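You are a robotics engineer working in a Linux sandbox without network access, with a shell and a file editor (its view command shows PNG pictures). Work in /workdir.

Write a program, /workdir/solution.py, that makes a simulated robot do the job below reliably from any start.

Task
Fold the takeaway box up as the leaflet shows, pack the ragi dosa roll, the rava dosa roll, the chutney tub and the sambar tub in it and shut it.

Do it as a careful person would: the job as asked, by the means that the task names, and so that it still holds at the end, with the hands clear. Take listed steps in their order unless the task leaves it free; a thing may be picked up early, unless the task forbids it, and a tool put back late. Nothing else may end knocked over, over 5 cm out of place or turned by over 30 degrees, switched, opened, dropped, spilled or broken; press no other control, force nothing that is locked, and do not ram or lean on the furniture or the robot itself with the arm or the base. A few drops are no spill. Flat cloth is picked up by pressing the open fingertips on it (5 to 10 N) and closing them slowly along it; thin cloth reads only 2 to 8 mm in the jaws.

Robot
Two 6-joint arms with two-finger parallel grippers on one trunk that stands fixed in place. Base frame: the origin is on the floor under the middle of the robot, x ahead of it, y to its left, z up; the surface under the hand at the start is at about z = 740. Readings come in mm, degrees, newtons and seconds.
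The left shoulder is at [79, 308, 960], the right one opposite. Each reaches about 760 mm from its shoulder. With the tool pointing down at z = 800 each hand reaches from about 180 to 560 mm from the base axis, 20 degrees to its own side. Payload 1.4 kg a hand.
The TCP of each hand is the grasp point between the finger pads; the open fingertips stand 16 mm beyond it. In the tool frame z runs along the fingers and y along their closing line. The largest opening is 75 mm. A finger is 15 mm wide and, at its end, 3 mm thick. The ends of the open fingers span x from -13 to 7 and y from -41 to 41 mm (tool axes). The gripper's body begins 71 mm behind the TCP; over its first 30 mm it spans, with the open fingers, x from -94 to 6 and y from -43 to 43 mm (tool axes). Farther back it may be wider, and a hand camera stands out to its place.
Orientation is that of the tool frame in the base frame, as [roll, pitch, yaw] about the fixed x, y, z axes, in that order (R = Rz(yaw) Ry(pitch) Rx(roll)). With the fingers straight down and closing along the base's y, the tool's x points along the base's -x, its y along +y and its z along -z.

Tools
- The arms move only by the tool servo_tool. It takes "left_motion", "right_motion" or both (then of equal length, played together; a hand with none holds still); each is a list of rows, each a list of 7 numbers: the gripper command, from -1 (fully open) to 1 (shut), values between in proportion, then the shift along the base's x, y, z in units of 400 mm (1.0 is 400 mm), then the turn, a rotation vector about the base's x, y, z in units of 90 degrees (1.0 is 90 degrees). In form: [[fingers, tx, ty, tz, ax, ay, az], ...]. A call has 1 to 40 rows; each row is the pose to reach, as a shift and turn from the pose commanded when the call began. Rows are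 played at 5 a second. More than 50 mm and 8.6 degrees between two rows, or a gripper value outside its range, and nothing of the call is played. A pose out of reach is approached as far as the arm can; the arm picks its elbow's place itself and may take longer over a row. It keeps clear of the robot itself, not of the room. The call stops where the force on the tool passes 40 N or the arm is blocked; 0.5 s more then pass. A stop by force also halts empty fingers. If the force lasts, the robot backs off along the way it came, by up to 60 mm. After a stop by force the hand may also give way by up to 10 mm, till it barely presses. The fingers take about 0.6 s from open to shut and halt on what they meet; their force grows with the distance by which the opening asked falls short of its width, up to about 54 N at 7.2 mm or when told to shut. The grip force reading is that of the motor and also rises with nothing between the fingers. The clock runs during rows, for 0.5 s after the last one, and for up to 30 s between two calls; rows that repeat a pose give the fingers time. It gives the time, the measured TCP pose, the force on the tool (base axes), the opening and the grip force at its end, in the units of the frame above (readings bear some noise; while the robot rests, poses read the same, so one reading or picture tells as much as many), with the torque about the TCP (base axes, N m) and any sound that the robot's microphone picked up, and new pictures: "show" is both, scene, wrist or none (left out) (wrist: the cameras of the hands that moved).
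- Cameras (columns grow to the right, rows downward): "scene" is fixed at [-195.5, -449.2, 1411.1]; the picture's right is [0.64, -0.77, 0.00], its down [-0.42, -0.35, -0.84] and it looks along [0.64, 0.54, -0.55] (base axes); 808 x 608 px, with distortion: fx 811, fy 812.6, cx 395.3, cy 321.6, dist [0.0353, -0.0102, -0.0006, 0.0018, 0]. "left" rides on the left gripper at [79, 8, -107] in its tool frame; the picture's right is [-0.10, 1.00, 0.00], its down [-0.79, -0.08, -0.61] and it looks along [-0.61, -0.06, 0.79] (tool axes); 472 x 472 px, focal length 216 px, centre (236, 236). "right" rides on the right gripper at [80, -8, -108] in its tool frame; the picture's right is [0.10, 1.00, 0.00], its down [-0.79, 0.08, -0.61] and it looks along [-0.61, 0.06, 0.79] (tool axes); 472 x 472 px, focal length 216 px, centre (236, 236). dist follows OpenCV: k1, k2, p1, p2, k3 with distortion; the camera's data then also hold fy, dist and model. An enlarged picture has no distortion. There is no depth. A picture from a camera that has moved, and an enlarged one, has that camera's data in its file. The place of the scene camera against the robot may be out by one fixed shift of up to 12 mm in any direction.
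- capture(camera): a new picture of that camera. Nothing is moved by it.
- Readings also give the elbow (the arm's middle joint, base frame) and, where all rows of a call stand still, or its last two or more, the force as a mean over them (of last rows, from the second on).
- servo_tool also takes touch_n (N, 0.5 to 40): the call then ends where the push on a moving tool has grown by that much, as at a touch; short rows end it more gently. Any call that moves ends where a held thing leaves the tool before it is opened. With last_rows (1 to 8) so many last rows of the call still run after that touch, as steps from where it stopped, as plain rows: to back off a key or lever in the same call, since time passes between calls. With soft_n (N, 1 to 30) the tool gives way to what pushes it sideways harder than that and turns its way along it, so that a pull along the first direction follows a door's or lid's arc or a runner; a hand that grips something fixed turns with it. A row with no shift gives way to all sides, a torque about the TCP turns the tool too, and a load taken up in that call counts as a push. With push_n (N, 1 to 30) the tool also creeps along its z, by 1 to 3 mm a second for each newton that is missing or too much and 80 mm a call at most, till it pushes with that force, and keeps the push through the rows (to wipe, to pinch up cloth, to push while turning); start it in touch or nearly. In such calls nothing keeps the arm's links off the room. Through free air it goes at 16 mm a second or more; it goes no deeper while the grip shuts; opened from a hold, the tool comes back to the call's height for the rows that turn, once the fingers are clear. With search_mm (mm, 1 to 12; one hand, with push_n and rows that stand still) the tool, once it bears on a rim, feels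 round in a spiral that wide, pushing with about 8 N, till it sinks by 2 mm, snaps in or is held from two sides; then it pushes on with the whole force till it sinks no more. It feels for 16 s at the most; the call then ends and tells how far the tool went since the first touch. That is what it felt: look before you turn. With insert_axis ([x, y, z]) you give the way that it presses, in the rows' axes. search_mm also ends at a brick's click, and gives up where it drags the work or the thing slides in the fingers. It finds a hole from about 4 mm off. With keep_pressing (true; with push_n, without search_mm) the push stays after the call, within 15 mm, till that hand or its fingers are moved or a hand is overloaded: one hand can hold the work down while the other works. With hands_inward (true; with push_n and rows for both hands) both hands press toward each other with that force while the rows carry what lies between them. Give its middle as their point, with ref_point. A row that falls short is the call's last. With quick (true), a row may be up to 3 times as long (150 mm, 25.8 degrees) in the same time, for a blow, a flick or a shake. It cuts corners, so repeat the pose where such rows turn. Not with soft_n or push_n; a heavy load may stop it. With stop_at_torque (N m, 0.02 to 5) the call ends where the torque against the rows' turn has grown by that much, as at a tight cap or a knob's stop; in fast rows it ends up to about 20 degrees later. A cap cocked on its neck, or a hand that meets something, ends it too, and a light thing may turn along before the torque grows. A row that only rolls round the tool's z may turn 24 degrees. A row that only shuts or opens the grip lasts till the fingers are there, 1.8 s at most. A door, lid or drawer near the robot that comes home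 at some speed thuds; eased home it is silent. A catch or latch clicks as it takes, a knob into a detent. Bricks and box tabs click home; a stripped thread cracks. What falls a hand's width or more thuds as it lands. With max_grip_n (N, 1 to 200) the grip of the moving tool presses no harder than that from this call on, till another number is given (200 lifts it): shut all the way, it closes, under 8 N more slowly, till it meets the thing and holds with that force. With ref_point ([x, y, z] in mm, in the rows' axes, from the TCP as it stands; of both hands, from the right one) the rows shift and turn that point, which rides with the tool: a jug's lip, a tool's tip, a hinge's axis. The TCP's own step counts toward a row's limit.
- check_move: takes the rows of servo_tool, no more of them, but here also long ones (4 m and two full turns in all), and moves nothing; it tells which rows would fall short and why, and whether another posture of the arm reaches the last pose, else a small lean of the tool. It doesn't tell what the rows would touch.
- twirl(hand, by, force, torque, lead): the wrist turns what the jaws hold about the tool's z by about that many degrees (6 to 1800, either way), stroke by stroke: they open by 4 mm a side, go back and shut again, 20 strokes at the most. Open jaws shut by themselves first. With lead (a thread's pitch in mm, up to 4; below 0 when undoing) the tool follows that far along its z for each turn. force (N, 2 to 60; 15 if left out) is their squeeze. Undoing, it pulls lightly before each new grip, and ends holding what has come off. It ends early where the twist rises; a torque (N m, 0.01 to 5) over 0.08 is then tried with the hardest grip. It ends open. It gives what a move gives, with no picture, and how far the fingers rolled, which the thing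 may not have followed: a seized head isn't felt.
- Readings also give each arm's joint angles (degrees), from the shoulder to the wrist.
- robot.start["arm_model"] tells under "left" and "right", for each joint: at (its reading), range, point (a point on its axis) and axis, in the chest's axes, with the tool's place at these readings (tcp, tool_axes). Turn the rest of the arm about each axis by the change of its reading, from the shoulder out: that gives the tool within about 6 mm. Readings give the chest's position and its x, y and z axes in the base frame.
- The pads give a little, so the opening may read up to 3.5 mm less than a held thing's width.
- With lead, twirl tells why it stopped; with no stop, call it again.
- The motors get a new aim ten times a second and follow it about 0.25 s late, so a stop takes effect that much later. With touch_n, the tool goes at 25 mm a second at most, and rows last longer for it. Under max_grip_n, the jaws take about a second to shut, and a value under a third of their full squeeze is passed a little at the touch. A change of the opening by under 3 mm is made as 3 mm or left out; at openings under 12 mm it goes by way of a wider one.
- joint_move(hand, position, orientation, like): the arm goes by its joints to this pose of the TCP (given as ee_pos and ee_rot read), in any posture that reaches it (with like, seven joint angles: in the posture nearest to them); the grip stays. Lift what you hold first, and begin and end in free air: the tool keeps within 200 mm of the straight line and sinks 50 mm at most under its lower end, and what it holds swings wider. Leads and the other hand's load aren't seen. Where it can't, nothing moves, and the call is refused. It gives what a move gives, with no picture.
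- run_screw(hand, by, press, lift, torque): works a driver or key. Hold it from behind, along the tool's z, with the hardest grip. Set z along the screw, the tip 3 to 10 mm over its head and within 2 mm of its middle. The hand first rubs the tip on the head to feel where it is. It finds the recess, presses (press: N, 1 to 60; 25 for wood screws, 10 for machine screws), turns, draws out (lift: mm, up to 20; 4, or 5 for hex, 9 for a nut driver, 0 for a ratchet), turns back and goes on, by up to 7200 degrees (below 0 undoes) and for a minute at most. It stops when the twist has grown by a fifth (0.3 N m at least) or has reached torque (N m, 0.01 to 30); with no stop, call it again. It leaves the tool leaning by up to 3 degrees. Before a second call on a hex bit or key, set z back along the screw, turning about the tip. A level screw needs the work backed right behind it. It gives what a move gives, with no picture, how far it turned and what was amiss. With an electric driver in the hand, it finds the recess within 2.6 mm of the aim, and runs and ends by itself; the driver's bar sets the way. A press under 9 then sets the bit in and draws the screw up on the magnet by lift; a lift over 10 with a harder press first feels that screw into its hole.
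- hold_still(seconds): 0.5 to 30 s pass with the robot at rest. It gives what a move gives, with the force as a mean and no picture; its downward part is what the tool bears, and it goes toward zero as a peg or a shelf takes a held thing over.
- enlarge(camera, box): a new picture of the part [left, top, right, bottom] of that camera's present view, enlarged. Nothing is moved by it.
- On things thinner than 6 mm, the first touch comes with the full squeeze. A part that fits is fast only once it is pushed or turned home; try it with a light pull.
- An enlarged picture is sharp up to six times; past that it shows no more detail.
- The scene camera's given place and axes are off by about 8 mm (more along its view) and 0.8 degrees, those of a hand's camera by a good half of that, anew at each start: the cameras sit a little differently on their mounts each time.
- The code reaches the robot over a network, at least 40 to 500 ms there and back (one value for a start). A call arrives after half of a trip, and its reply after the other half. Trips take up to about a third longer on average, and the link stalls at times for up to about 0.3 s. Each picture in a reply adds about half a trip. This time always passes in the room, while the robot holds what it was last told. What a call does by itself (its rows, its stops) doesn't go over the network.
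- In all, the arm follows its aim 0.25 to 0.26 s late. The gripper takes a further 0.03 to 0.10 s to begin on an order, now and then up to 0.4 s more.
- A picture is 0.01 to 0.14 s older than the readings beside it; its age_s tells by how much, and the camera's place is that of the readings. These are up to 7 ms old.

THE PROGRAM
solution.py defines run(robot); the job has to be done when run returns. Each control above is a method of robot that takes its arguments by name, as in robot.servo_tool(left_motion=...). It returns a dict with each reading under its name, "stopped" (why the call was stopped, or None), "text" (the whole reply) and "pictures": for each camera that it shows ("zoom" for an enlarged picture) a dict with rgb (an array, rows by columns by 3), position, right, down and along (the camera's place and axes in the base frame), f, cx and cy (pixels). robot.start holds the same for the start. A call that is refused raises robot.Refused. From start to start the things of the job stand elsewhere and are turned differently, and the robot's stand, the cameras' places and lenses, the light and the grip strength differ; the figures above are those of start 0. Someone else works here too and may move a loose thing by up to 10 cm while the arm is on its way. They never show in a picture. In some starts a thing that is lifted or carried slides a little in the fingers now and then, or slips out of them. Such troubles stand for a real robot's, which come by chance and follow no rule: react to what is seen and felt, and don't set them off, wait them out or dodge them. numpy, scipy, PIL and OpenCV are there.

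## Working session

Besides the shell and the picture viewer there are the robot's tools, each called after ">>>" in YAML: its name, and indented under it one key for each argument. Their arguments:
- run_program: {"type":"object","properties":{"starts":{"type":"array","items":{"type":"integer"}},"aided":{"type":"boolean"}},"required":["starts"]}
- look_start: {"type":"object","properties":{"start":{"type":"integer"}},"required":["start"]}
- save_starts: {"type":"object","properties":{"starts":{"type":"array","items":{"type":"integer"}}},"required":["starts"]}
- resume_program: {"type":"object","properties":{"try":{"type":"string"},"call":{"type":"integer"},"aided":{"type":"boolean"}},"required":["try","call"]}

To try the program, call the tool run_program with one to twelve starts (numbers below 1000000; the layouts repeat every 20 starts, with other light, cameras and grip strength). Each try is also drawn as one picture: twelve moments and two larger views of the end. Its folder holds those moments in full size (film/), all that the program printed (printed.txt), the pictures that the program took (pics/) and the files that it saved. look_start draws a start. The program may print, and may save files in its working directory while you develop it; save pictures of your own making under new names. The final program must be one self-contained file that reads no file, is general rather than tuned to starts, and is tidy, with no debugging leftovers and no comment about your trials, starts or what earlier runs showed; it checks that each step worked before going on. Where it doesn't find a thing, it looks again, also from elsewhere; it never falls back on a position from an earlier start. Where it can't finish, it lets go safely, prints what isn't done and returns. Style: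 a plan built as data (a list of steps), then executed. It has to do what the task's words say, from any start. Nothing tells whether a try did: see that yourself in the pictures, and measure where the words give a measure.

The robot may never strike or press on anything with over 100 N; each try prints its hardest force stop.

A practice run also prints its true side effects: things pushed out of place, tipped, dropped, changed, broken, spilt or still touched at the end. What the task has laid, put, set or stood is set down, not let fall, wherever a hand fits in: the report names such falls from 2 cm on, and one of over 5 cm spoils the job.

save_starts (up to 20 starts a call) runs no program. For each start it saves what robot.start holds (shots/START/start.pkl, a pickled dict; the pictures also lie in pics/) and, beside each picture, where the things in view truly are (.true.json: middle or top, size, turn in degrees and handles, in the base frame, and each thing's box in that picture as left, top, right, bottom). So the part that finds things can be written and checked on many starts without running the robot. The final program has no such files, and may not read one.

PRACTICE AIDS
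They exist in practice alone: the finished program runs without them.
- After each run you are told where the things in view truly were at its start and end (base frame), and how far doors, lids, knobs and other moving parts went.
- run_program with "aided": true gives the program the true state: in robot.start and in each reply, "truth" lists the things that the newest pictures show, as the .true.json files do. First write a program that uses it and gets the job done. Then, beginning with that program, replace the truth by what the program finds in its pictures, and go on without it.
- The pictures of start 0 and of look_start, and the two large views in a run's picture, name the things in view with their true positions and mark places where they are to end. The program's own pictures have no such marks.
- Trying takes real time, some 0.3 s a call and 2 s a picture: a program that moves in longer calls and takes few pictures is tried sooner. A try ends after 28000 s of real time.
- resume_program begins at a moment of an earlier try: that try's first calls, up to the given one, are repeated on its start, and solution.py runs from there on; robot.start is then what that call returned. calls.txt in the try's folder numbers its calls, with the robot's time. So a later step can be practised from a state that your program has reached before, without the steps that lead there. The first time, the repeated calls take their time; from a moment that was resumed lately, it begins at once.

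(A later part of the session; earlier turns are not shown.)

```bash
cd /workdir && cat s/g_plan.py s/e_cell.py
```

```text
# ---------------------------------------------------------------- the plan

# A step works on its parts, in the order that suits the hands, till each one's progress has reached the aim.
# If that fails in so many tries, the least will do. place: where the box had best stand, front wall to the left.
Step = collections.namedtuple("Step", "what work parts progress aim least tries place")


def angle(cell, name):
    return cell.box.angles[name]


def front_rolled(cell, name):
    rolled = min(cell.box.angles[crease] + 15 * (crease != "front wall") for crease in FRONT_CREASES)
    return rolled if cell.arms.clicks >= 2 else min(rolled, 82)


def lid_lowered(cell, name):
    angles = cell.box.angles
    return min(angles["back wall"] + 8, angles["lid"] + 36, angles["left lid wing"], angles["right lid wing"])


def lid_shut(cell, name):
    angles = cell.box.angles
    return min(lid_turn(cell.box) - 90, *(angles[name] + 20 for name in ("lid flap", "left lid wing", "right lid wing")))


def packed(cell, name):
    return -misplacement(cell, name)


def panels(ending):
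    return [name for name in NAMES if name.endswith(ending)]


PLAN = [
    Step("stand the side walls up", SideFold, panels("side"), angle, 84, 78, 6, (390, 40, 170)),
    Step("fold the four ears in", ear_fold, panels("ear"), angle, 82, 76, 4, (390, 40, 180)),
    Step("roll the front wall over the ears", FrontFold, ["front wall"], front_rolled, 84, 80, 3, (390, 40, 180)),
    Step("raise the back wall and the lid", BackFold, ["back wall"], angle, 32, 24, 3, (390, 100, 180)),
    Step("fold the lid's wings", wing_fold, panels("wing"), angle, 62, 52, 3, (365, 0, 270)),
    Step("fold the lid's flap", flap_fold, ["lid flap"], angle, 60, 50, 3, (365, 0, 270)),
    *(Step(f"pack the {name}", Pack, [name], packed, -11, -22, 5, (365, 0, 270)) for name in PLACES),
    Step("lower the lid, wings inside", Lower, ["lid"], lid_lowered, 83, 80, 4, (385, 0, 268)),
    Step("shut the lid, flap inside", Shut, ["lid"], lid_shut, 87, 84, 5, None),
]


def carry_out(cell, step):
    tries = dict.fromkeys(step.parts, step.tries)
    BARRED.update({hand: [] for hand in HANDS})
    while todo := [part for part in step.parts if tries[part] and step.progress(cell, part) < step.aim]:
        def best_work(box):
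            return max(((step.work(cell, box, part), part) for part in todo), key=lambda pair: pair[0].margin)

        work, part, former = None, todo[0], cell.box
        note_state(cell, step.what)
        try:
            work, part = arrange(cell, best_work, step.place)
            cell.retries = step.tries - tries[part]
            work.run()
            cell.park()
        except Trouble as trouble:
            print(f"{part}: {trouble}")
            cell.retreat()
        tries[part] -= 1
        cell.survey(work.loose if work else (), former)
        if part in PLACES and part not in {**cell.things, **cell.packed}:
            cell.seek(part, [cell.box.origin] + [cell.lost] * (cell.lost is not None))
        note(f"{cell.arms.reading['t']:.0f}s", AB(part), f"{step.progress(cell, part):.0f}", *([f"({TRUTH[part]['now']:.0f})"] if "now" in TRUTH.get(part, {}) else []), same_line=True)
    if min(step.progress(cell, part) for part in step.parts) < step.least:
        raise Trouble("it did not come out as it should")


def run(robot):
    cell, steps = Cell(robot), list(PLAN)
    try:
        for offset in (0, 60, -50):
            try:
                cell.explore(offset)
                break
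            except Trouble as trouble:
                print(f"looking round: {trouble}")
                cell.retreat()
        else:
            raise Trouble("the things of the job were not found")
        cell.mirrored = abs(wrap(cell.box.yaw)) < 90
        while steps:
            carry_out(cell, steps[0])
            steps.pop(0)
        print("The box is folded, packed and shut.")
    except Trouble as trouble:
        cell.retreat()
        print(f"Stopped, as {trouble}. Not done: " + "; ".join(step.what for step in steps))

# ------------------------------------------------------------ the workplace

GOOD = 14.0  # margin with which a planned move counts as safe
STAND = 165.0  # the robot's stand reaches out this far over the table
UNSEEN = 530.0  # the hands go no farther out before the table has been seen
SURE = 0.6  # how well a picture has to bear the box out


def fan(leans, azimuths=range(0, 360, 30), cameras=range(0, 360, 30)):
    """Tool axes that point down, or lean from that, in every direction."""
    ways = [(0, 0)] * (0 in leans) + [(lean, a) for lean in leans if lean for a in azimuths]
    lean, azimuth, camera = np.array([(*way, c) for way in ways for c in cameras], float).T
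    return aim(mix(-UP, heading(azimuth), lean), heading(camera)), lean


class Cell:
    """The robot, and what it knows of the table before it."""

    def __init__(self, robot):
        self.robot, self.arms = robot, Arms(robot)
        self.box, self.level, self.table_edge = None, TABLE, 0.0
        self.things, self.packed = {}, {}  # those on the table, and the (u, v, turn) of those in the box
        self.fixtures = np.array(list(itertools.product([UNSEEN], range(-700, 701, 20), TABLE + np.arange(0, 360, 20))))
        self.mirrored = False  # whether the blank lay with its front wall to the right
        self.cameras = {}  # each hand's tint and mount
        self.retries = 0  # how often the present piece of work has been tried in vain
        self.lost = None  # where a thing was last had, if it is neither on the table nor in the box now

    def contents(self, box=None):
        box = box or self.box
        return {name: Thing(name, *box.at(u, v)[:2], box.yaw + yaw, TABLE + CARD) for name, (u, v, yaw) in self.packed.items()}

    def clutter(self, *without):
        """Points on all that is neither the box nor in it."""
        return np.vstack([self.fixtures] + [thing.points for name, thing in self.things.items() if name not in without])

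    def tree(self, box=None, without=()):
        box_points = [] if box is None else [box.points(without)]
        return cKDTree(np.vstack([self.clutter()] + box_points))

    def travel(self, hand, tip, R, width):
        self.arms.travel(hand, tip, R, width, self.tree(self.box), self.level)

    def park(self, *hands):
        for hand in hands or HANDS:
            if norm(self.arms.sent(hand)[0] - PARKED[hand][0]) > 5:
                self.travel(hand, *PARKED[hand], self.arms.jaws[hand])

    def vantage(self, hand, points, wanted, distances=(300, 360, 420), camera=180):
        """Bring a hand's camera to where it sees these points along a wanted direction; False if it can't."""
        R = np.tile(fan((0, 10, 20, 30, 40, 50), range(0, 360, 20))[0], (len(distances), 1, 1))
        distance = np.repeat(distances, len(R) // len(distances))
        sight = mix(R[..., 2], -R[..., 0], 11)
        eyes = (points.min(axis=0) + points.max(axis=0)) / 2 - times(distance, sight)
        tips = eyes - R @ CAMERA
        balls, margin = body(hand, tips, R, OPEN)
        tree = cKDTree(np.vstack([self.tree(self.box).data, points]))
        room = np.minimum(arm_gap(balls, self.arms.balls(OTHER[hand])), clearance(balls, tree) - 15)
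        margin = np.minimum(np.minimum(margin, room), tips[:, 2] - self.level - 60)
        x, y, z = np.moveaxis((points[::len(points) // 80 + 1] - eyes[:, None]) @ R, -1, 0)
        shown = ((x < 0.14 * z) & (x > -0.55 * z) & (np.abs(y) < 0.8 * z - 0.6 * x)).mean(axis=1)
        score = 80 * shown - 40 * norm(sight - wanted) + 4 * R[..., 0] @ heading(camera) - 0.08 * distance
        best = np.argmax(score + 10 * np.minimum(margin, 15))
        if margin[best] > 5:
            self.arms.travel(hand, tips[best], R[best], OPEN, tree, self.level)
        return margin[best] > 5

    def picture(self, hand):
        picture = self.robot.capture(camera=hand)["pictures"][hand]
        return picture, hand, self.arms.joints(hand), self.arms.balls(OTHER[hand])

    def look(self, hand):
        return View(*self.picture(hand), *self.cameras[hand])

    def sweep(self, offset=0):
        """Pictures of the whole table."""
        pictures = []
        for hand, s in zip(HANDS, (1, -1)):
            self.park(OTHER[hand])
            for x, y in ((560, 430 + offset), (290, 430 + offset), (290, 110 + offset), (560, 110 + offset)):
                row = np.linspace([x, s * y - 300, TABLE], [x, s * y + 300, TABLE], 21)
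                if self.vantage(hand, row, unit(row[10] - [230, s * (0.8 * y + 30), 1120]), (340 + 0.2 * x,)):
                    pictures.append(self.picture(hand))
        self.park()
        return pictures

    def explore(self, offset):
        """Find the blank, the things and the leaflet, and learn from the blank how cameras and joints are off."""
        self.box, pictures, views = None, self.sweep(offset), []
        for hand in HANDS:
            tint = tint_of([picture for picture, by, _, _ in pictures if by == hand])
            own = [picture for picture in pictures if picture[1] == hand]
            mounts = np.array([View(*picture, tint, np.zeros(3)).mount_error() for picture in own])
            self.cameras[hand] = tint, np.ma.median(np.ma.masked_invalid(mounts), axis=0).filled(0)
            views += [View(*picture, *self.cameras[hand]) for picture in own]
        card = [(from_above(views, lambda view: view.card - 0.5, TABLE), stencil(420, blank_shape))]
        guess, found = match(card, range(0, 360, 5))[0], []
        for place in (guess, match(card, guess[2] + np.arange(150, 211, 5))[0]):
            box = calibrate(Box(*place, TABLE), views)
            found.append((likeness(box, views), box))
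        self.box = calibrate(max(found, key=lambda pair: pair[0])[1], views)
        self.take_stock(views)
        for hand, s in zip(HANDS, (1, -1)):
            for azimuth, camera in ((-90, 90), (-20, 270)):
                if self.vantage(hand, self.box.points(), mix(-UP, heading(s * azimuth), 35), (280, 320), s * camera):
                    views.append(self.look(hand))
            self.park(hand)
        self.box = calibrate(self.box, views)
        if min(fits(self.box, view) for view in views) < SURE:
            raise Trouble("the pictures do not agree on where the blank lies")
        self.take_stock(views)

    def take_stock(self, views):
        missing = [name for name in LOOKS if not self.spot(name, views)]
        known = np.vstack([self.box.points()] + [thing.points for thing in self.things.values()])
        self.table_edge, self.fixtures = read_table(views, known)
        if missing:
            raise Trouble(f"the {missing[0]} is not to be seen")

    def spot(self, name, views, least=0.5):
        """Note where the pictures show a thing, on the table or in the box; False if they don't."""
        known = {**self.things, **self.contents()}
        place, score = spot(name, views, [known[other].foot[:2] for other in known if other != name and "platter" not in (name, other)])
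        note("spot", name[:4], place, round(float(score), 2), quiet=True)
        if score < least:
            return False
        box, platter = self.box, self.things.get("platter")
        u, v, _ = (np.r_[place[:2], TABLE] - box.origin) @ np.column_stack([box.U, box.V, UP])
        self.things.pop(name, None), self.packed.pop(name, None)
        if abs(u) < SIDE_U and abs(v) < END_V and box.angles["inner wall"] > 60:
            self.packed[name] = u, v, place[2] - box.yaw
        else:
            on_platter = name != "platter" and platter and norm(place[:2] - platter.foot[:2]) < 70
            self.things[name] = Thing(name, *place, TABLE + (4 if on_platter else 0))
        return True

    def seek(self, name, near):
        """Look for a thing from above: near these points first, then all over the table."""
        for point in near:
            points = point + 110 * heading(np.arange(0, 360, 30))
            for hand in sorted(HANDS, key=lambda hand: norm(point - SHOULDER[hand])):
                found = self.vantage(hand, points, -UP, (290, 340)) and self.spot(name, [self.look(hand)])
                self.park(hand)
                if found:
                    return
        if not self.spot(name, [View(*picture, *self.cameras[picture[1]]) for picture in self.sweep()]):
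            raise Trouble(f"the {name} is not to be seen")

    def survey(self, loose=(), former=None):
        """Look the box over from both sides, and from farther off if it is not as expected.

        former: the box before the last piece of work, which may have come to nothing.
        """
        guesses, views = [self.box] + ([former.moved(*self.box.place)] if former else []), []
        for distances, lean in (((300, 360, 420), 30), ((440,), 12), ((400,), 45)):
            for hand in HANDS:
                toward = unit((self.box.origin - SHOULDER[hand]) * [0.4, 1, 0])
                if self.vantage(hand, np.vstack([box.points() for box in guesses]), mix(-UP, toward, lean), distances):
                    views.append(self.look(hand))
                self.park(hand)
            self.box = find_again(guesses, views, loose)
            note_box("survey", self, views)
            support = [fits(self.box, view) for view in views] or [0]
            if min(support) > 0.75:
                break
            locked = min(guesses[0].angles[name] for name in FRONT_CREASES) > 75
            guesses, loose = guesses + [self.box], [*loose, *(LID_CREASES if locked else ALL_CREASES)]
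        if np.mean(support) < SURE + 0.05:
            self.box = guesses[0]
            raise Trouble("the box cannot be made out")
        for name in PLACES:
            if self.box.angles["back wall"] > 25 and self.box.angles["lid"] < 50:
                self.spot(name, views)

    def confirm(self, hand, *loose, held=None, sure=SURE):
        """See from where a hand stands now just how the box lies to it."""
        view = self.look(hand)
        others = [thing.points for thing in self.contents().values() if self.box.angles["lid"] < 50]
        view.hide(np.vstack(others + [view.eye if held is None else held]), 10)
        box = refine(self.box, [view], (12, 9, 7, 5, 4, 3), dict.fromkeys(loose, 4.0), drift=10)
        note_box("confirm", self, [view], box)
        if fits(box, view) < sure or norm(box.origin - self.box.origin) > 30:
            raise Trouble("the box is not where it was")
        self.box, self.arms.bias[hand] = box, view.error[3:]

    def retreat(self):
        """Let go, take both hands away from whatever they are at, and park them."""
        arms, tree = self.arms, self.tree(self.box)
        for hand in sorted(HANDS, key=lambda hand: -arms.pose(hand)[0][2]):
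            tip, R = arms.pose(hand)
            width = min(arms.width(hand) + 26 * (arms.width(hand) > arms.jaws[hand] + 0.8), OPEN)
            ways = unit([-R[:, 2], UP - R[:, 2], UP, *(UP + heading(a) for a in range(0, 360, 45))])
            balls, margin = body(hand, tip + times([[25], [50], [75]], ways), R * np.ones((3, len(ways), 1, 1)), width)
            room = np.minimum(clearance(balls, tree), arm_gap(balls, arms.balls(OTHER[hand]))).clip(max=25).mean(axis=0)
            if clearance(body(hand, tip, R, width)[0], tree) > 40 and tip[2] > self.level + 60:
                continue
            for way in ways[np.argsort(-room - 3 * np.minimum(margin.min(axis=0), 0) + np.arange(len(ways)).clip(max=3) * 2)][:4]:
                with contextlib.suppress(Trouble):
                    arms.go(hand, (arms.pose(hand)[0], R, width), step=15, rest=3, max_grip_n=200)
                    arms.go(hand, (tip + 75 * way,), step=15)
                    break
        for hand in HANDS * 2:
            with contextlib.suppress(Trouble):
                self.park(hand)

    def free(self, box, poses):
        """Room round the box at each of these (x, y, yaw), and whether the table bears it there."""
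        local = (box.points()[::5] - box.origin) @ np.column_stack([box.U, box.V, UP])
        x, y, yaw = np.asarray(poses, float).T
        tree, room = self.tree(), np.full(len(x), 30.0)
        for u, v, z in local:
            points = np.c_[x + u * cos(yaw) - v * sin(yaw), y + u * sin(yaw) + v * cos(yaw), np.full(len(x), self.level + z)]
            room = np.minimum.reduce([room, tree.query(points, distance_upper_bound=30)[0], points[:, 0] - STAND + 60 * (z < 15)])
        borne = x - SIDE_U * np.abs(cos(yaw)) - END_V * np.abs(sin(yaw)) - self.table_edge + 30
        return np.minimum(room, borne)


def judge(hand, tips, R, widths, forces, tree):
    """Balls that a hand sweeps in a piece of work, as it is and as it is commanded, and its least margin."""
    balls, margin = body(hand, tips, R, widths)
    aimed, aimed_margin = body(hand, *pushing(hand, tips, R, forces), widths)
    least = min(margin.min(), aimed_margin.min() + 8, clearance(balls, tree).min() * 2)
    return np.concatenate([balls, aimed]), least


class Hold:
    """One hand's shut fingers pressing the box to the table, or standing as a stop for it, while the other works."""
    AXES, LEANS = fan((0, 15, 28, 40))

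    def __init__(self, cell, box, hand, spots, work, weight, later=(), push=0 * UP, facing=0 * UP):
        """facing: for a stop, the way from it to the box."""
        self.cell, self.hand, self.weight, self.box, self.aside = cell, hand, weight, box, -16 * facing
        tips = np.repeat(box.at(*np.transpose(spots), CARD * (1 - norm(facing))), len(self.AXES), axis=0)
        R = np.tile(self.AXES, (len(spots), 1, 1))
        tips += times(overhang(R), UP) - times(overhang(R, facing), facing)
        cost = np.tile(self.LEANS, len(spots)) * 0.3 + np.repeat(np.arange(len(spots)), len(self.AXES))
        balls, margin = body(hand, tips, R, 0)
        self.margin = -100.0
        keep = margin > 0
        if not keep.any():
            return
        tips, R, cost, balls, margin = tips[keep], R[keep], cost[keep], balls[keep], margin[keep]
        aimed_tips, aimed_R = pushing(hand, tips, R, -weight * UP - push)
        aimed, aimed_margin = body(hand, aimed_tips, aimed_R, 0)
        tree = cKDTree(np.vstack([cell.clutter()] + [state.points(without=("base",)) for state in (box, *later)]))
        for lift in (45, 90):
            margin = np.minimum(margin, body(hand, tips + self.aside + UP * lift, R, 0)[1] + 10)
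        margin = np.minimum(margin + 10, aimed_margin + 15)
        for sweep in (balls, aimed):
            margin[margin > 0] = np.minimum(margin[margin > 0], arm_gap(sweep[margin > 0], work) + 10)
        for lift in (0, 30, 60, 90):
            margin[margin > 0] = np.minimum(margin[margin > 0], 2 * clearance(balls[margin > 0] + self.aside + UP * lift, tree, True))
        best = np.argmax(np.minimum(margin, 26) - cost - 0.12 * norm(aimed_tips - tips) - 100 * (margin <= 0))
        self.margin, self.tip, self.R = margin[best], tips[best], R[best]

    def against(self, push):
        """The row that holds the box against the other hand's push."""
        return pushing(self.hand, self.tip, self.R, -self.weight * UP - 0.6 * push * [1, 1, 0])

    def down(self, sure=SURE):
        cell, hand = self.cell, self.hand
        cell.travel(hand, self.tip + self.aside + UP * 90, self.R, 0)
        cell.confirm(hand, sure=sure)
        shift, spin = self.box.change_to(cell.box)
        tip = spin @ self.tip + shift
        cell.arms.go(hand, (tip + self.aside + UP * 40,), (tip + self.aside + UP * 8,), (tip + UP * 8,), step=16)
        cell.arms.go(hand, pushing(hand, tip - UP * 2, self.R, -7 * UP), step=5, rest=1)
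        self.tip = cell.arms.pose(hand)[0]
        cell.arms.go(hand, self.against(0 * UP), step=8)

    def off(self):
        self.cell.park(OTHER[self.hand])
        tip = self.cell.arms.pose(self.hand)[0]
        self.cell.arms.go(self.hand, (tip, self.R), (tip + UP * 8,), (tip + self.aside + UP * 10,), (tip + self.aside + UP * 90,), step=16)


class Lane:
    """The upright plane across a crease, in which a hand pushes a panel over: x runs inward, z up."""

    def __init__(self, cell, hand, crease, inward, camera):
        self.cell, self.hand, self.crease, self.inward = cell, hand, crease, inward
        self.camera, self.hold = camera, None

    def point(self, x, z):
        return self.crease + times(x, self.inward) + times(z, UP)

    def pose(self, x, z, lean, width, finger=-1):
        """The hand's pose with its outer (-1) or inner (1) finger at a point."""
        R = aim(mix(-UP, self.inward, lean), self.camera * np.cross(self.inward, UP))
        return self.point(x, z) - times(finger * width / 2, mix(self.inward, UP, lean)), R

    def judge(self, rows, tree):
        """Rate rows of (x, z, lean, opening, push inward, push up)."""
        x, z, lean, width, push, lift = np.array(rows, float).T
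        return judge(self.hand, *self.pose(x, z, lean, width), width, times(push, self.inward) + times(lift, UP), tree)

    def finger(self, finger=-1):
        tip, R = self.cell.arms.pose(self.hand)
        return tip + finger * R[:, 1] * np.sign(R[:, 1] @ self.inward) * self.cell.arms.width(self.hand) / 2

    def where(self, finger=-1):
        offset = self.finger(finger) - self.crease
        return np.array([offset @ self.inward, offset[2]])

    def felt(self, finger=-1):
        force = self.cell.arms.force(self.hand, self.finger(finger))
        return np.array([force @ self.inward, force[2]])

    def stroke(self, rows, finger=-1, step=9, rest=0, **options):
        """Go through rows of (x, z, lean, opening, push inward, push up) in one go."""
        forces = [self.inward * row[4] + UP * row[5] for row in rows]
        paths = {self.hand: [(*pushing(self.hand, *self.pose(*row[:4], finger), force, self.point(*row[:2])), row[3])
                             for row, force in zip(rows, forces)]}
        if self.hold:
            paths[self.hold.hand] = [self.hold.against(force) for force in forces]
        self.cell.arms.move(paths, step, rest, **options)
        trace(self, finger)

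    def put(self, x, z, lean, width, force=(0, 0), **options):
        self.stroke([(x, z, lean, width, *force)], **options)

    def track(self, x, z, lean, width, least, most, finger=-1, rest=0):
        """Go to a point, making up for the force met so far, within bounds."""
        self.put(x, z, lean, width, np.clip(self.felt(finger), least, most), finger=finger, rest=rest)

    def feel_table(self, x, lean, width):
        """Lower the outer finger to the table, and count heights from there."""
        below = overhang(self.pose(x, 0, lean, width)[1]) * (width == 0)
        self.put(x, below + 18, lean, width, step=20)
        for z in below + np.array([4, 0, -4, -8, -12]):
            self.put(x, z, lean, width, rest=1)
            if self.where()[1] > z + 2.5:
                break
        self.crease = self.crease + UP * (self.where()[1] - below)


class WallGrip:
    """A hand gripping a standing wall, to shift or tilt the box by it."""

    def __init__(self, cell, box, hands, walls, motion, work=None):
        """motion: the turns and shifts, as (R, t), that the box is to go through."""
        self.cell, self.margin, best = cell, -100.0, -1e9
        turns, shifts = map(np.array, zip(*motion))
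        for wall, along in walls:
            _, crease, away, _ = PANELS[wall]
            flat = np.add(crease, np.multiply(away, 28)) + along * np.abs(away[::-1])
            tip = box.on(wall, flat) if wall != "front wall" else box.at(along, -EAR_V, 27)
            line = box.U * away[1] - box.V * away[0]
            tree = cell.tree(box, without=(wall, "wall top", "inner wall") if wall == "front wall" else (wall,))
            for hand, camera, lean in itertools.product(hands, (1, -1), (0, 15, -15, 30, -30)):
                R = aim(mix(-UP, line, lean), camera * line)
                before, margin = body(hand, tip - np.outer((0, 30, 65), R[:, 2]), R * np.ones((3, 1, 1)), 44)
                balls, on_way = body(hand, turns @ tip + shifts, turns @ R, 10)
                after = body(hand, turns[-1] @ (tip - 60 * R[:, 2]) + shifts[-1], turns[-1] @ R, 30)[1]
                margin = min(margin.min(), on_way.min(), after)
                if margin < 0:
                    continue
                others = body(OTHER[hand], *PARKED[OTHER[hand]], OPEN)[0] if work is None else work
                margin = min(margin + 5, arm_gap(balls, others).min() + 10, 2 * clearance(before, tree).min() + 10)
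                score = min(margin, 30) - 0.25 * abs(lean) - 0.02 * abs(along)
                if score > best:
                    best, self.margin, self.hand, self.tip, self.R, self.box = score, margin, hand, tip, R, box
                    self.thickness = 9 if wall == "front wall" else CARD

    def take(self):
        cell, hand = self.cell, self.hand
        cell.travel(hand, self.tip - 65 * self.R[:, 2], self.R, 44)
        cell.confirm(hand)
        shift, spin = self.box.change_to(cell.box)
        self.tip, self.R = spin @ self.tip + shift, spin @ self.R
        cell.arms.go(hand, (self.tip - 50 * self.R[:, 2], self.R), (self.tip,), step=25)
        cell.arms.go(hand, (None, None, 0), rest=3)
        if not 0.8 < cell.arms.width(hand) < self.thickness + 4:
            raise Trouble("the wall is not in the jaws")

    def let_go(self):
        tip, R = self.cell.arms.sent(self.hand)
        self.cell.arms.go(self.hand, (tip, R, 32), rest=2)
        self.cell.arms.go(self.hand, (tip - 65 * R[:, 2],), step=25)
```

```bash
cd /workdir && cat s/b_box.py s/c_arms.py s/z_dev.py
```

```text
# ----------------------------------------------------------------- the box

# In the box's frame u runs across and v toward the lid, from the middle of the base.
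CARD = 3.0
SIDE_U, END_V, EAR_V, WALL = 91.6, 96.5, 93.2, 53.1
LID_V, FLAP_V, WING_U = 149.6, 332.8, 87.0


def panel_table():
    """name: (parent, point on the crease, direction away from the crease, outline), all as it lies flat."""
    def strip(u0, v0, u1, v1):
        return [(-u0, v0), (u0, v0), (u1, v1), (-u1, v1)]

    table = {
        "base": (None, (0, 0), (0, 1), strip(SIDE_U, -END_V, SIDE_U, END_V)),
        "front wall": ("base", (0, -END_V), (0, -1), strip(93.5, -END_V, 93.5, -149.7)),
        "wall top": ("front wall", (0, -149.7), (0, -1), strip(89.5, -149.7, 89.5, -156.3)),
        "inner wall": ("wall top", (0, -156.3), (0, -1), strip(89.5, -156.3, 86.5, -207.5)),
        "back wall": ("base", (0, END_V), (0, 1), strip(92, END_V, 92, LID_V)),
        "lid": ("back wall", (0, LID_V), (0, 1), strip(WING_U, LID_V, WING_U, FLAP_V)),
        "lid flap": ("lid", (0, FLAP_V), (0, 1), strip(82, FLAP_V, 70, 377)),
    }
    for s, side in SIDES.items():
        table[f"{side} side"] = ("base", (s * SIDE_U, 0), (s, 0),
                                 [(s * SIDE_U, -94), (s * 144.8, -94), (s * 144.8, 94), (s * SIDE_U, 94)])
        wing = [(WING_U, 155), (110, 167), (125, 184), (133, 204), (133, 307), (WING_U, 325)]
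        table[f"{side} lid wing"] = ("lid", (s * WING_U, 0), (s, 0), [(s * u, v) for u, v in wing])
        for t, end in ENDS.items():
            ear = [(95, EAR_V), (143, EAR_V), (143, 133), (133, 153), (95, 153)]
            table[f"{side} {end} ear"] = (f"{side} side", (0, t * EAR_V), (0, t), [(s * u, t * v) for u, v in ear])
    return table


SIDES, ENDS = {1: "right", -1: "left"}, {-1: "front", 1: "back"}
PANELS = panel_table()
NAMES = list(PANELS)
PARENTS = [NAMES.index(parent or "base") for parent, _, _, _ in PANELS.values()]
CREASES = np.array([(*crease, 0.0) for _, crease, _, _ in PANELS.values()])
CREASE_LINES = np.array([(away[1], -away[0], 0.0) for _, _, away, _ in PANELS.values()])


def signs(name):
    """On which side of the base a panel hangs, along u and along v."""
    return np.sign(np.mean(PANELS[name][3], axis=0)).astype(int).tolist()


def spread(outline, step=10):
    """Points all over a convex outline."""
    outline = np.array(outline, np.float32)
    rim = [np.linspace(a, b, int(norm(b - a) / step) + 1, endpoint=False)
           for a, b in zip(outline, np.roll(outline, -1, axis=0))]
    grid = itertools.product(*(np.arange(lo + step, hi, step) for lo, hi in zip(outline.min(0), outline.max(0))))
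    inside = [p for p in grid if cv2.pointPolygonTest(outline, (float(p[0]), float(p[1])), False) > 0]
    return np.vstack(rim + [np.reshape(inside, (-1, 2))])


PANEL_POINTS = {name: spread(panel[3]) for name, panel in PANELS.items()}


class Box:
    """Where the box stands and how far each panel is folded."""

    def __init__(self, x, y, yaw, level, angles=None):
        self.origin, self.yaw, self.place = np.array([x, y, level], float), yaw, np.array([x, y, yaw], float)
        self.U, self.V = heading(yaw), heading(yaw + 90)
        self.angles, self.cache = {**dict.fromkeys(PANELS, 0.0), **(angles or {})}, None

    def moved(self, x, y, yaw):
        return Box(x, y, yaw, self.origin[2], self.angles)

    def folded(self, angles):
        return Box(*self.origin[:2], self.yaw, self.origin[2], {**self.angles, **angles})

    def at(self, u, v, z=0.0):
        return self.origin + times(u, self.U) + times(v, self.V) + times(z, UP)

    def frames(self):
        """For each panel, the shift and axes that take its flat (u, v, 0) into the room."""
        if self.cache is None:
            bends = turn(CREASE_LINES, [self.angles[name] for name in NAMES])
            shifts, axes = [self.origin + UP * CARD / 2], [np.column_stack([self.U, self.V, UP])]
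            for parent, crease, bend in zip(PARENTS[1:], CREASES[1:], bends[1:]):
                axes.append(axes[parent] @ bend)
                shifts.append(shifts[parent] + (axes[parent] - axes[-1]) @ crease)
            self.cache = np.array(shifts), np.array(axes)
        return self.cache

    def frame(self, name):
        return [part[NAMES.index(name)] for part in self.frames()]

    def on(self, name, flat):
        shift, axes = self.frame(name)
        return shift + np.asarray(flat, float) @ axes[:, :2].T

    def points(self, without=()):
        return np.vstack([self.on(name, PANEL_POINTS[name]) for name in PANELS if name not in without])

    def change_to(self, other):
        """Shift and turn that take points on this box to the same points on the other."""
        spin = turn(UP, other.yaw - self.yaw)
        return other.origin - spin @ self.origin, spin


# ------------------------------------------------------------------ motion

ROW_MM, ROW_DEGREES, ROWS_A_CALL = 44.0, 7.5, 22
PARKED = {hand: (np.array([290.0, 400 * s, 900]), aim(-UP, heading(180))) for hand, s in zip(HANDS, (1, -1))}


class Trouble(Exception):
    """A step did not go as planned."""


def angle_between(R0, R1):
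    return np.degrees(np.arccos(np.clip((np.sum(R0 * R1, axis=(-1, -2)) - 1) / 2, -1, 1)))


class Arms:
    """Moves the hands and tells where they are and what they feel."""

    def __init__(self, robot):
        self.robot, self.reading = robot, robot.start
        self.command = {hand: self.joints(hand) for hand in HANDS}
        self.bias = {hand: np.zeros(3) for hand in HANDS}  # what a hand's camera last saw of its place's error
        self.jaws = {hand: self.width(hand) for hand in HANDS}
        self.clicks = 0

    def joints(self, hand):
        R = Rotation.from_euler("xyz", self.reading[hand + "_ee_rot"], degrees=True).as_matrix()
        return inverse(hand, self.reading[hand + "_ee_pos"] + R @ TIP, R, true=False)[0]

    def sent(self, hand):
        tip, R = forward(hand, self.command[hand])[:2]
        return tip + self.bias[hand], R

    def width(self, hand):
        return float(np.clip(self.reading[hand + "_width"], 0, OPEN))

    def pose(self, hand):
        q = self.joints(hand)
        tip, R = forward(hand, q - FLEX * (self.command[hand] - q))[:2]
        return tip + self.bias[hand], R

    def force(self, hand, at):
        """The force with which a hand pushes at a point, from how far its joints lag."""
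        q, weight = self.joints(hand), np.array([1, 1, 1, 5, 5, 5])
        torque = (self.command[hand] - q) * STIFFNESS
        return np.linalg.lstsq(levers(hand, q, at) * weight[:, None], torque * weight, rcond=None)[0]

    def balls(self, hand):
        return body(hand, *self.sent(hand), self.jaws[hand])[0]

    def move(self, paths, step=ROW_MM, rest=0, carrying=False, **options):
        """Play each hand's list of (tip, axes, opening) together; what is left out stays as it is."""
        rows = {hand: [] for hand in paths}
        last = {hand: (*self.sent(hand), self.jaws[hand]) for hand in paths}
        for i in range(max(map(len, paths.values()))):
            goals = {hand: tuple(old if new is None else new for old, new in
                                 itertools.zip_longest(last[hand], path[min(i, len(path) - 1)]))
                     for hand, path in paths.items()}
            count = int(max(max(norm(goals[hand][0] - last[hand][0]) / step,
                                angle_between(goals[hand][1], last[hand][1]) / ROW_DEGREES) for hand in paths)) + 1
            for hand, (tip, R, width) in goals.items():
                tip0, R0, _ = last[hand]
                swing = Rotation.from_matrix(R @ R0.T).as_rotvec()
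                rows[hand] += [(tip0 + (tip - tip0) * k, Rotation.from_rotvec(swing * k).as_matrix() @ R0, width)
                               for k in np.arange(1, count + 1) / count]
            last = goals
        rows = {hand: way + way[-1:] * rest for hand, way in rows.items()}
        for first in range(0, len(next(iter(rows.values()))), ROWS_A_CALL):
            self.play({hand: way[first:first + ROWS_A_CALL] for hand, way in rows.items()}, step, carrying, options)

    def play(self, rows, step, carrying, options):
        motions, postures = {}, {}
        for hand, way in rows.items():
            tips, R, widths = map(np.array, zip(*way))
            q = np.vstack([self.command[hand], inverse(hand, tips - self.bias[hand], R)[0]])
            tips, R = forward(hand, q, true=False)[:2]
            shifts, turns = tips - tips[0] - (R - R[0]) @ TIP, Rotation.from_matrix(R @ R[0].T).as_rotvec()
            motions[hand + "_motion"] = np.c_[1 - 2 * widths / OPEN, shifts[1:] / 400, turns[1:] / (np.pi / 2)].tolist()
            postures[hand] = q
        try:
            self.reading = self.robot.servo_tool(**motions, **options)
        except self.robot.Refused as refusal:
            raise Trouble(f"a move was refused: {refusal}")
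        self.clicks += str(self.reading.get("heard")).count("click")
        stopped = self.reading["stopped"]
        short = re.findall(r"(left|right) hand out of reach\D*(\d+)", self.reading["text"])
        for hand, row in short:
            BARRED[hand].append(postures[hand][int(row)])
        for hand, way in rows.items():
            self.command[hand] = self.joints(hand) if stopped or hand in dict(short) else postures[hand][-1]
            self.jaws[hand] = way[-1][2]
        if stopped and "left the tool" in stopped and not carrying:
            row = int(re.search(r"row (\d+)", stopped).group(1))
            self.move({hand: way[min(row, len(way)) - 1:] for hand, way in rows.items()}, step, 0, carrying, **options)
        elif stopped or short:
            raise Trouble(stopped or f"the {short[0][0]} hand fell short")

    def go(self, hand, *path, **options):
        self.move({hand: path}, **options)

    def travel(self, hand, tip, R, width, tree, level, load=None):
        """Go through free air, round whatever is in the way; load: points on a held thing, in the tool's axes."""
        carrying = load is not None
        if not carrying:
            self.command[hand] = self.joints(hand)
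        self.bias[hand] = np.zeros(3)
        wide = max(width, self.width(hand))
        other = self.balls(OTHER[hand])

        def room(q):
            tips, axes = forward(hand, q)[:2]
            balls, margin = body(hand, tips, axes, wide)
            free = np.minimum(clearance(balls, tree), (balls[..., 2] - RADII).min(axis=-1) - level)
            if carrying:
                held = tips[:, None] + load @ np.swapaxes(axes, 1, 2)
                free = np.minimum(free, np.minimum(tree.query(held)[0] - 4, held[..., 2] - level).min(axis=-1))
            return np.stack([margin * 4, arm_gap(balls, other) * 2, free], axis=-1)

        def line(stops, count):
            return np.concatenate([np.linspace(a, b, count) for a, b in zip(stops, stops[1:])])

        start, goal = self.command[hand], inverse(hand, tip, R)[0]
        needed = np.minimum(room(np.array([start, goal])).min(axis=0) - 2, 15)
        random = np.random.default_rng(0)
        routes = [[start, goal]]
        for spread_ in (0.1, 0.2, 0.35, 0.6):
            for shares in [(0.5,), (0.25,), (0.75,), (0.2, 0.8)] * 15:
                detour = random.normal(0, spread_, 6) + spread_ * np.array([0, -0.7, -0.4, 0, 0, 0])
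                routes.append([start, *(start + (goal - start) * k + detour for k in shares), goal])
        route = next((r for r in routes if (room(line(r, 25)) >= needed).all()), None)
        if route is None:
            raise Trouble(f"the {hand} hand has no free way")
        tips, axes = forward(hand, line(route, 150))[:2]
        rows = np.cumsum(np.maximum(norm(np.diff(tips, axis=0)) / ROW_MM,
                                    angle_between(axes[1:], axes[:-1]) / ROW_DEGREES)) * 1.15
        picks = np.searchsorted(rows, np.arange(1, rows[-1]))
        self.go(hand, *((tips[i], axes[i], width) for i in picks), (tip, R, width), carrying=carrying)

# development aids (not part of the final program)
import pickle
np.set_printoptions(precision=1, suppress=True, linewidth=200)
TRUTH, FRESH, SHOTS, LOG, DETAIL, CELLS = {}, set(), [], [], [], []
AB = lambda n: "".join(w[0] for w in n.split())


def absorb(reply):
    if "truth" in reply:
        FRESH.clear()
    for t in reply.get("truth", []):
        n = t["name"].replace("takeaway box ", ""); TRUTH[n] = t; FRESH.add(n)


def note(*words, quiet=False, same_line=False):
    f = lambda w: f"{w:.0f}" if isinstance(w, float) and abs(w) > 1 else {AB(k): round(v) for k, v in w.items()} if isinstance(w, dict) else w
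    line = " ".join(str(f(w)) for w in words)
    DETAIL.append(f"[{len(LOG) + len(SHOTS)} t={CELLS[-1].arms.reading['t']:.0f}] " + line)
    if not quiet:
        print(line, end=" | " if same_line else "\n")


def true_angles():
    return " ".join(f"{AB(n)}={t['now']:.0f}" for n, t in sorted(TRUTH.items()) if n in FRESH and "now" in t and abs(t["now"]) > 1.6)


def note_box(tag, cell, views, box=None):
    box, b = box or cell.box, TRUTH.get("takeaway box")
    miss = np.r_[box.origin[:2] - b["centre"][:2], wrap(box.yaw - b["yaw"])] if b else ""
    parts = [f"{AB(n)}={a:.0f}" + (f"({TRUTH[n]['now']:.0f})" if n in FRESH and abs(TRUTH[n]["now"] - a) > 3 else "")
             for n, a in box.angles.items() if n != "base" and (abs(a) > 3 or n in FRESH and abs(TRUTH[n]["now"]) > 3)]
    note(tag, box.place.round(), miss, [round(float(fits(box, v)), 2) for v in views], *([views[0].error] if tag == "confirm" else []), *parts, quiet=True)
    SHOTS[-1]["fit"] = (box.place, box.angles)


def trace(lane, finger):
    note("   lane %.0f,%.0f F%.0f,%.0f" % (*lane.where(finger), *lane.felt(finger)), true_angles(), quiet=True)


_play, _picture, _init = Arms.play, Cell.picture, Cell.__init__
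def _logged(self, rows, *a):
    reading = self.reading
    try:
        return _play(self, rows, *a)
    finally:
        absorb(self.reading)
        LOG.append((rows, {k: v for k, v in self.reading.items() if k not in ("pictures", "text")}))
def _shot(cell, hand):
    out = _picture(cell, hand)
    SHOTS.append(dict(n=len(LOG) + len(SHOTS), args=({k: v for k, v in out[0].items() if k != "rgb"}, *out[1:]), lens=dict(cell.cameras), known=dict(TRUTH), fresh=set(FRESH), zeros={h: z.copy() for h, z in ZEROS.items()},
                      box=cell.box and (cell.box.place, cell.box.angles), packed=dict(cell.packed)))
    return out
class Spy:
    def __init__(self, robot): self.robot = robot
    def __getattr__(self, name): return getattr(self.robot, name)
    def capture(self, **k):
        reply = self.robot.capture(**k); absorb(reply); return reply
def _made(cell, robot):
    _init(cell, Spy(robot)); CELLS.append(cell); absorb(robot.start)
Arms.play, Cell.picture, Cell.__init__ = _logged, _shot, _made


def state(cell):
    return dict(box=cell.box and (cell.box.place, cell.box.angles), things={n: (*t.foot[:2], t.yaw, t.foot[2]) for n, t in cell.things.items()}, packed=dict(cell.packed),
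                fixtures=cell.fixtures, table_edge=cell.table_edge, mirrored=cell.mirrored, cameras=dict(cell.cameras), zeros={h: z.copy() for h, z in ZEROS.items()})
def restore(cell, s):
    cell.box = Box(*s["box"][0], TABLE, s["box"][1]); cell.things = {n: Thing(n, *t) for n, t in s["things"].items()}
    cell.packed, cell.fixtures, cell.table_edge, cell.cameras = dict(s["packed"]), s["fixtures"], s["table_edge"], s["cameras"]
    cell.mirrored = s["mirrored"]
    for h in HANDS: ZEROS[h][:] = s["zeros"][h]
STATES = []
def note_state(cell, tag):
    STATES.append((len(LOG) + len(SHOTS), tag, state(cell)))


_run = run
def run(robot):
    try:
        _run(robot)
    finally:
        pickle.dump(LOG, open("log.pkl", "wb")); pickle.dump(SHOTS, open("shots.pkl", "wb")); pickle.dump(STATES, open("states.pkl", "wb"))
        open("detail.txt", "w").write("\n".join(DETAIL) + "\n")
```

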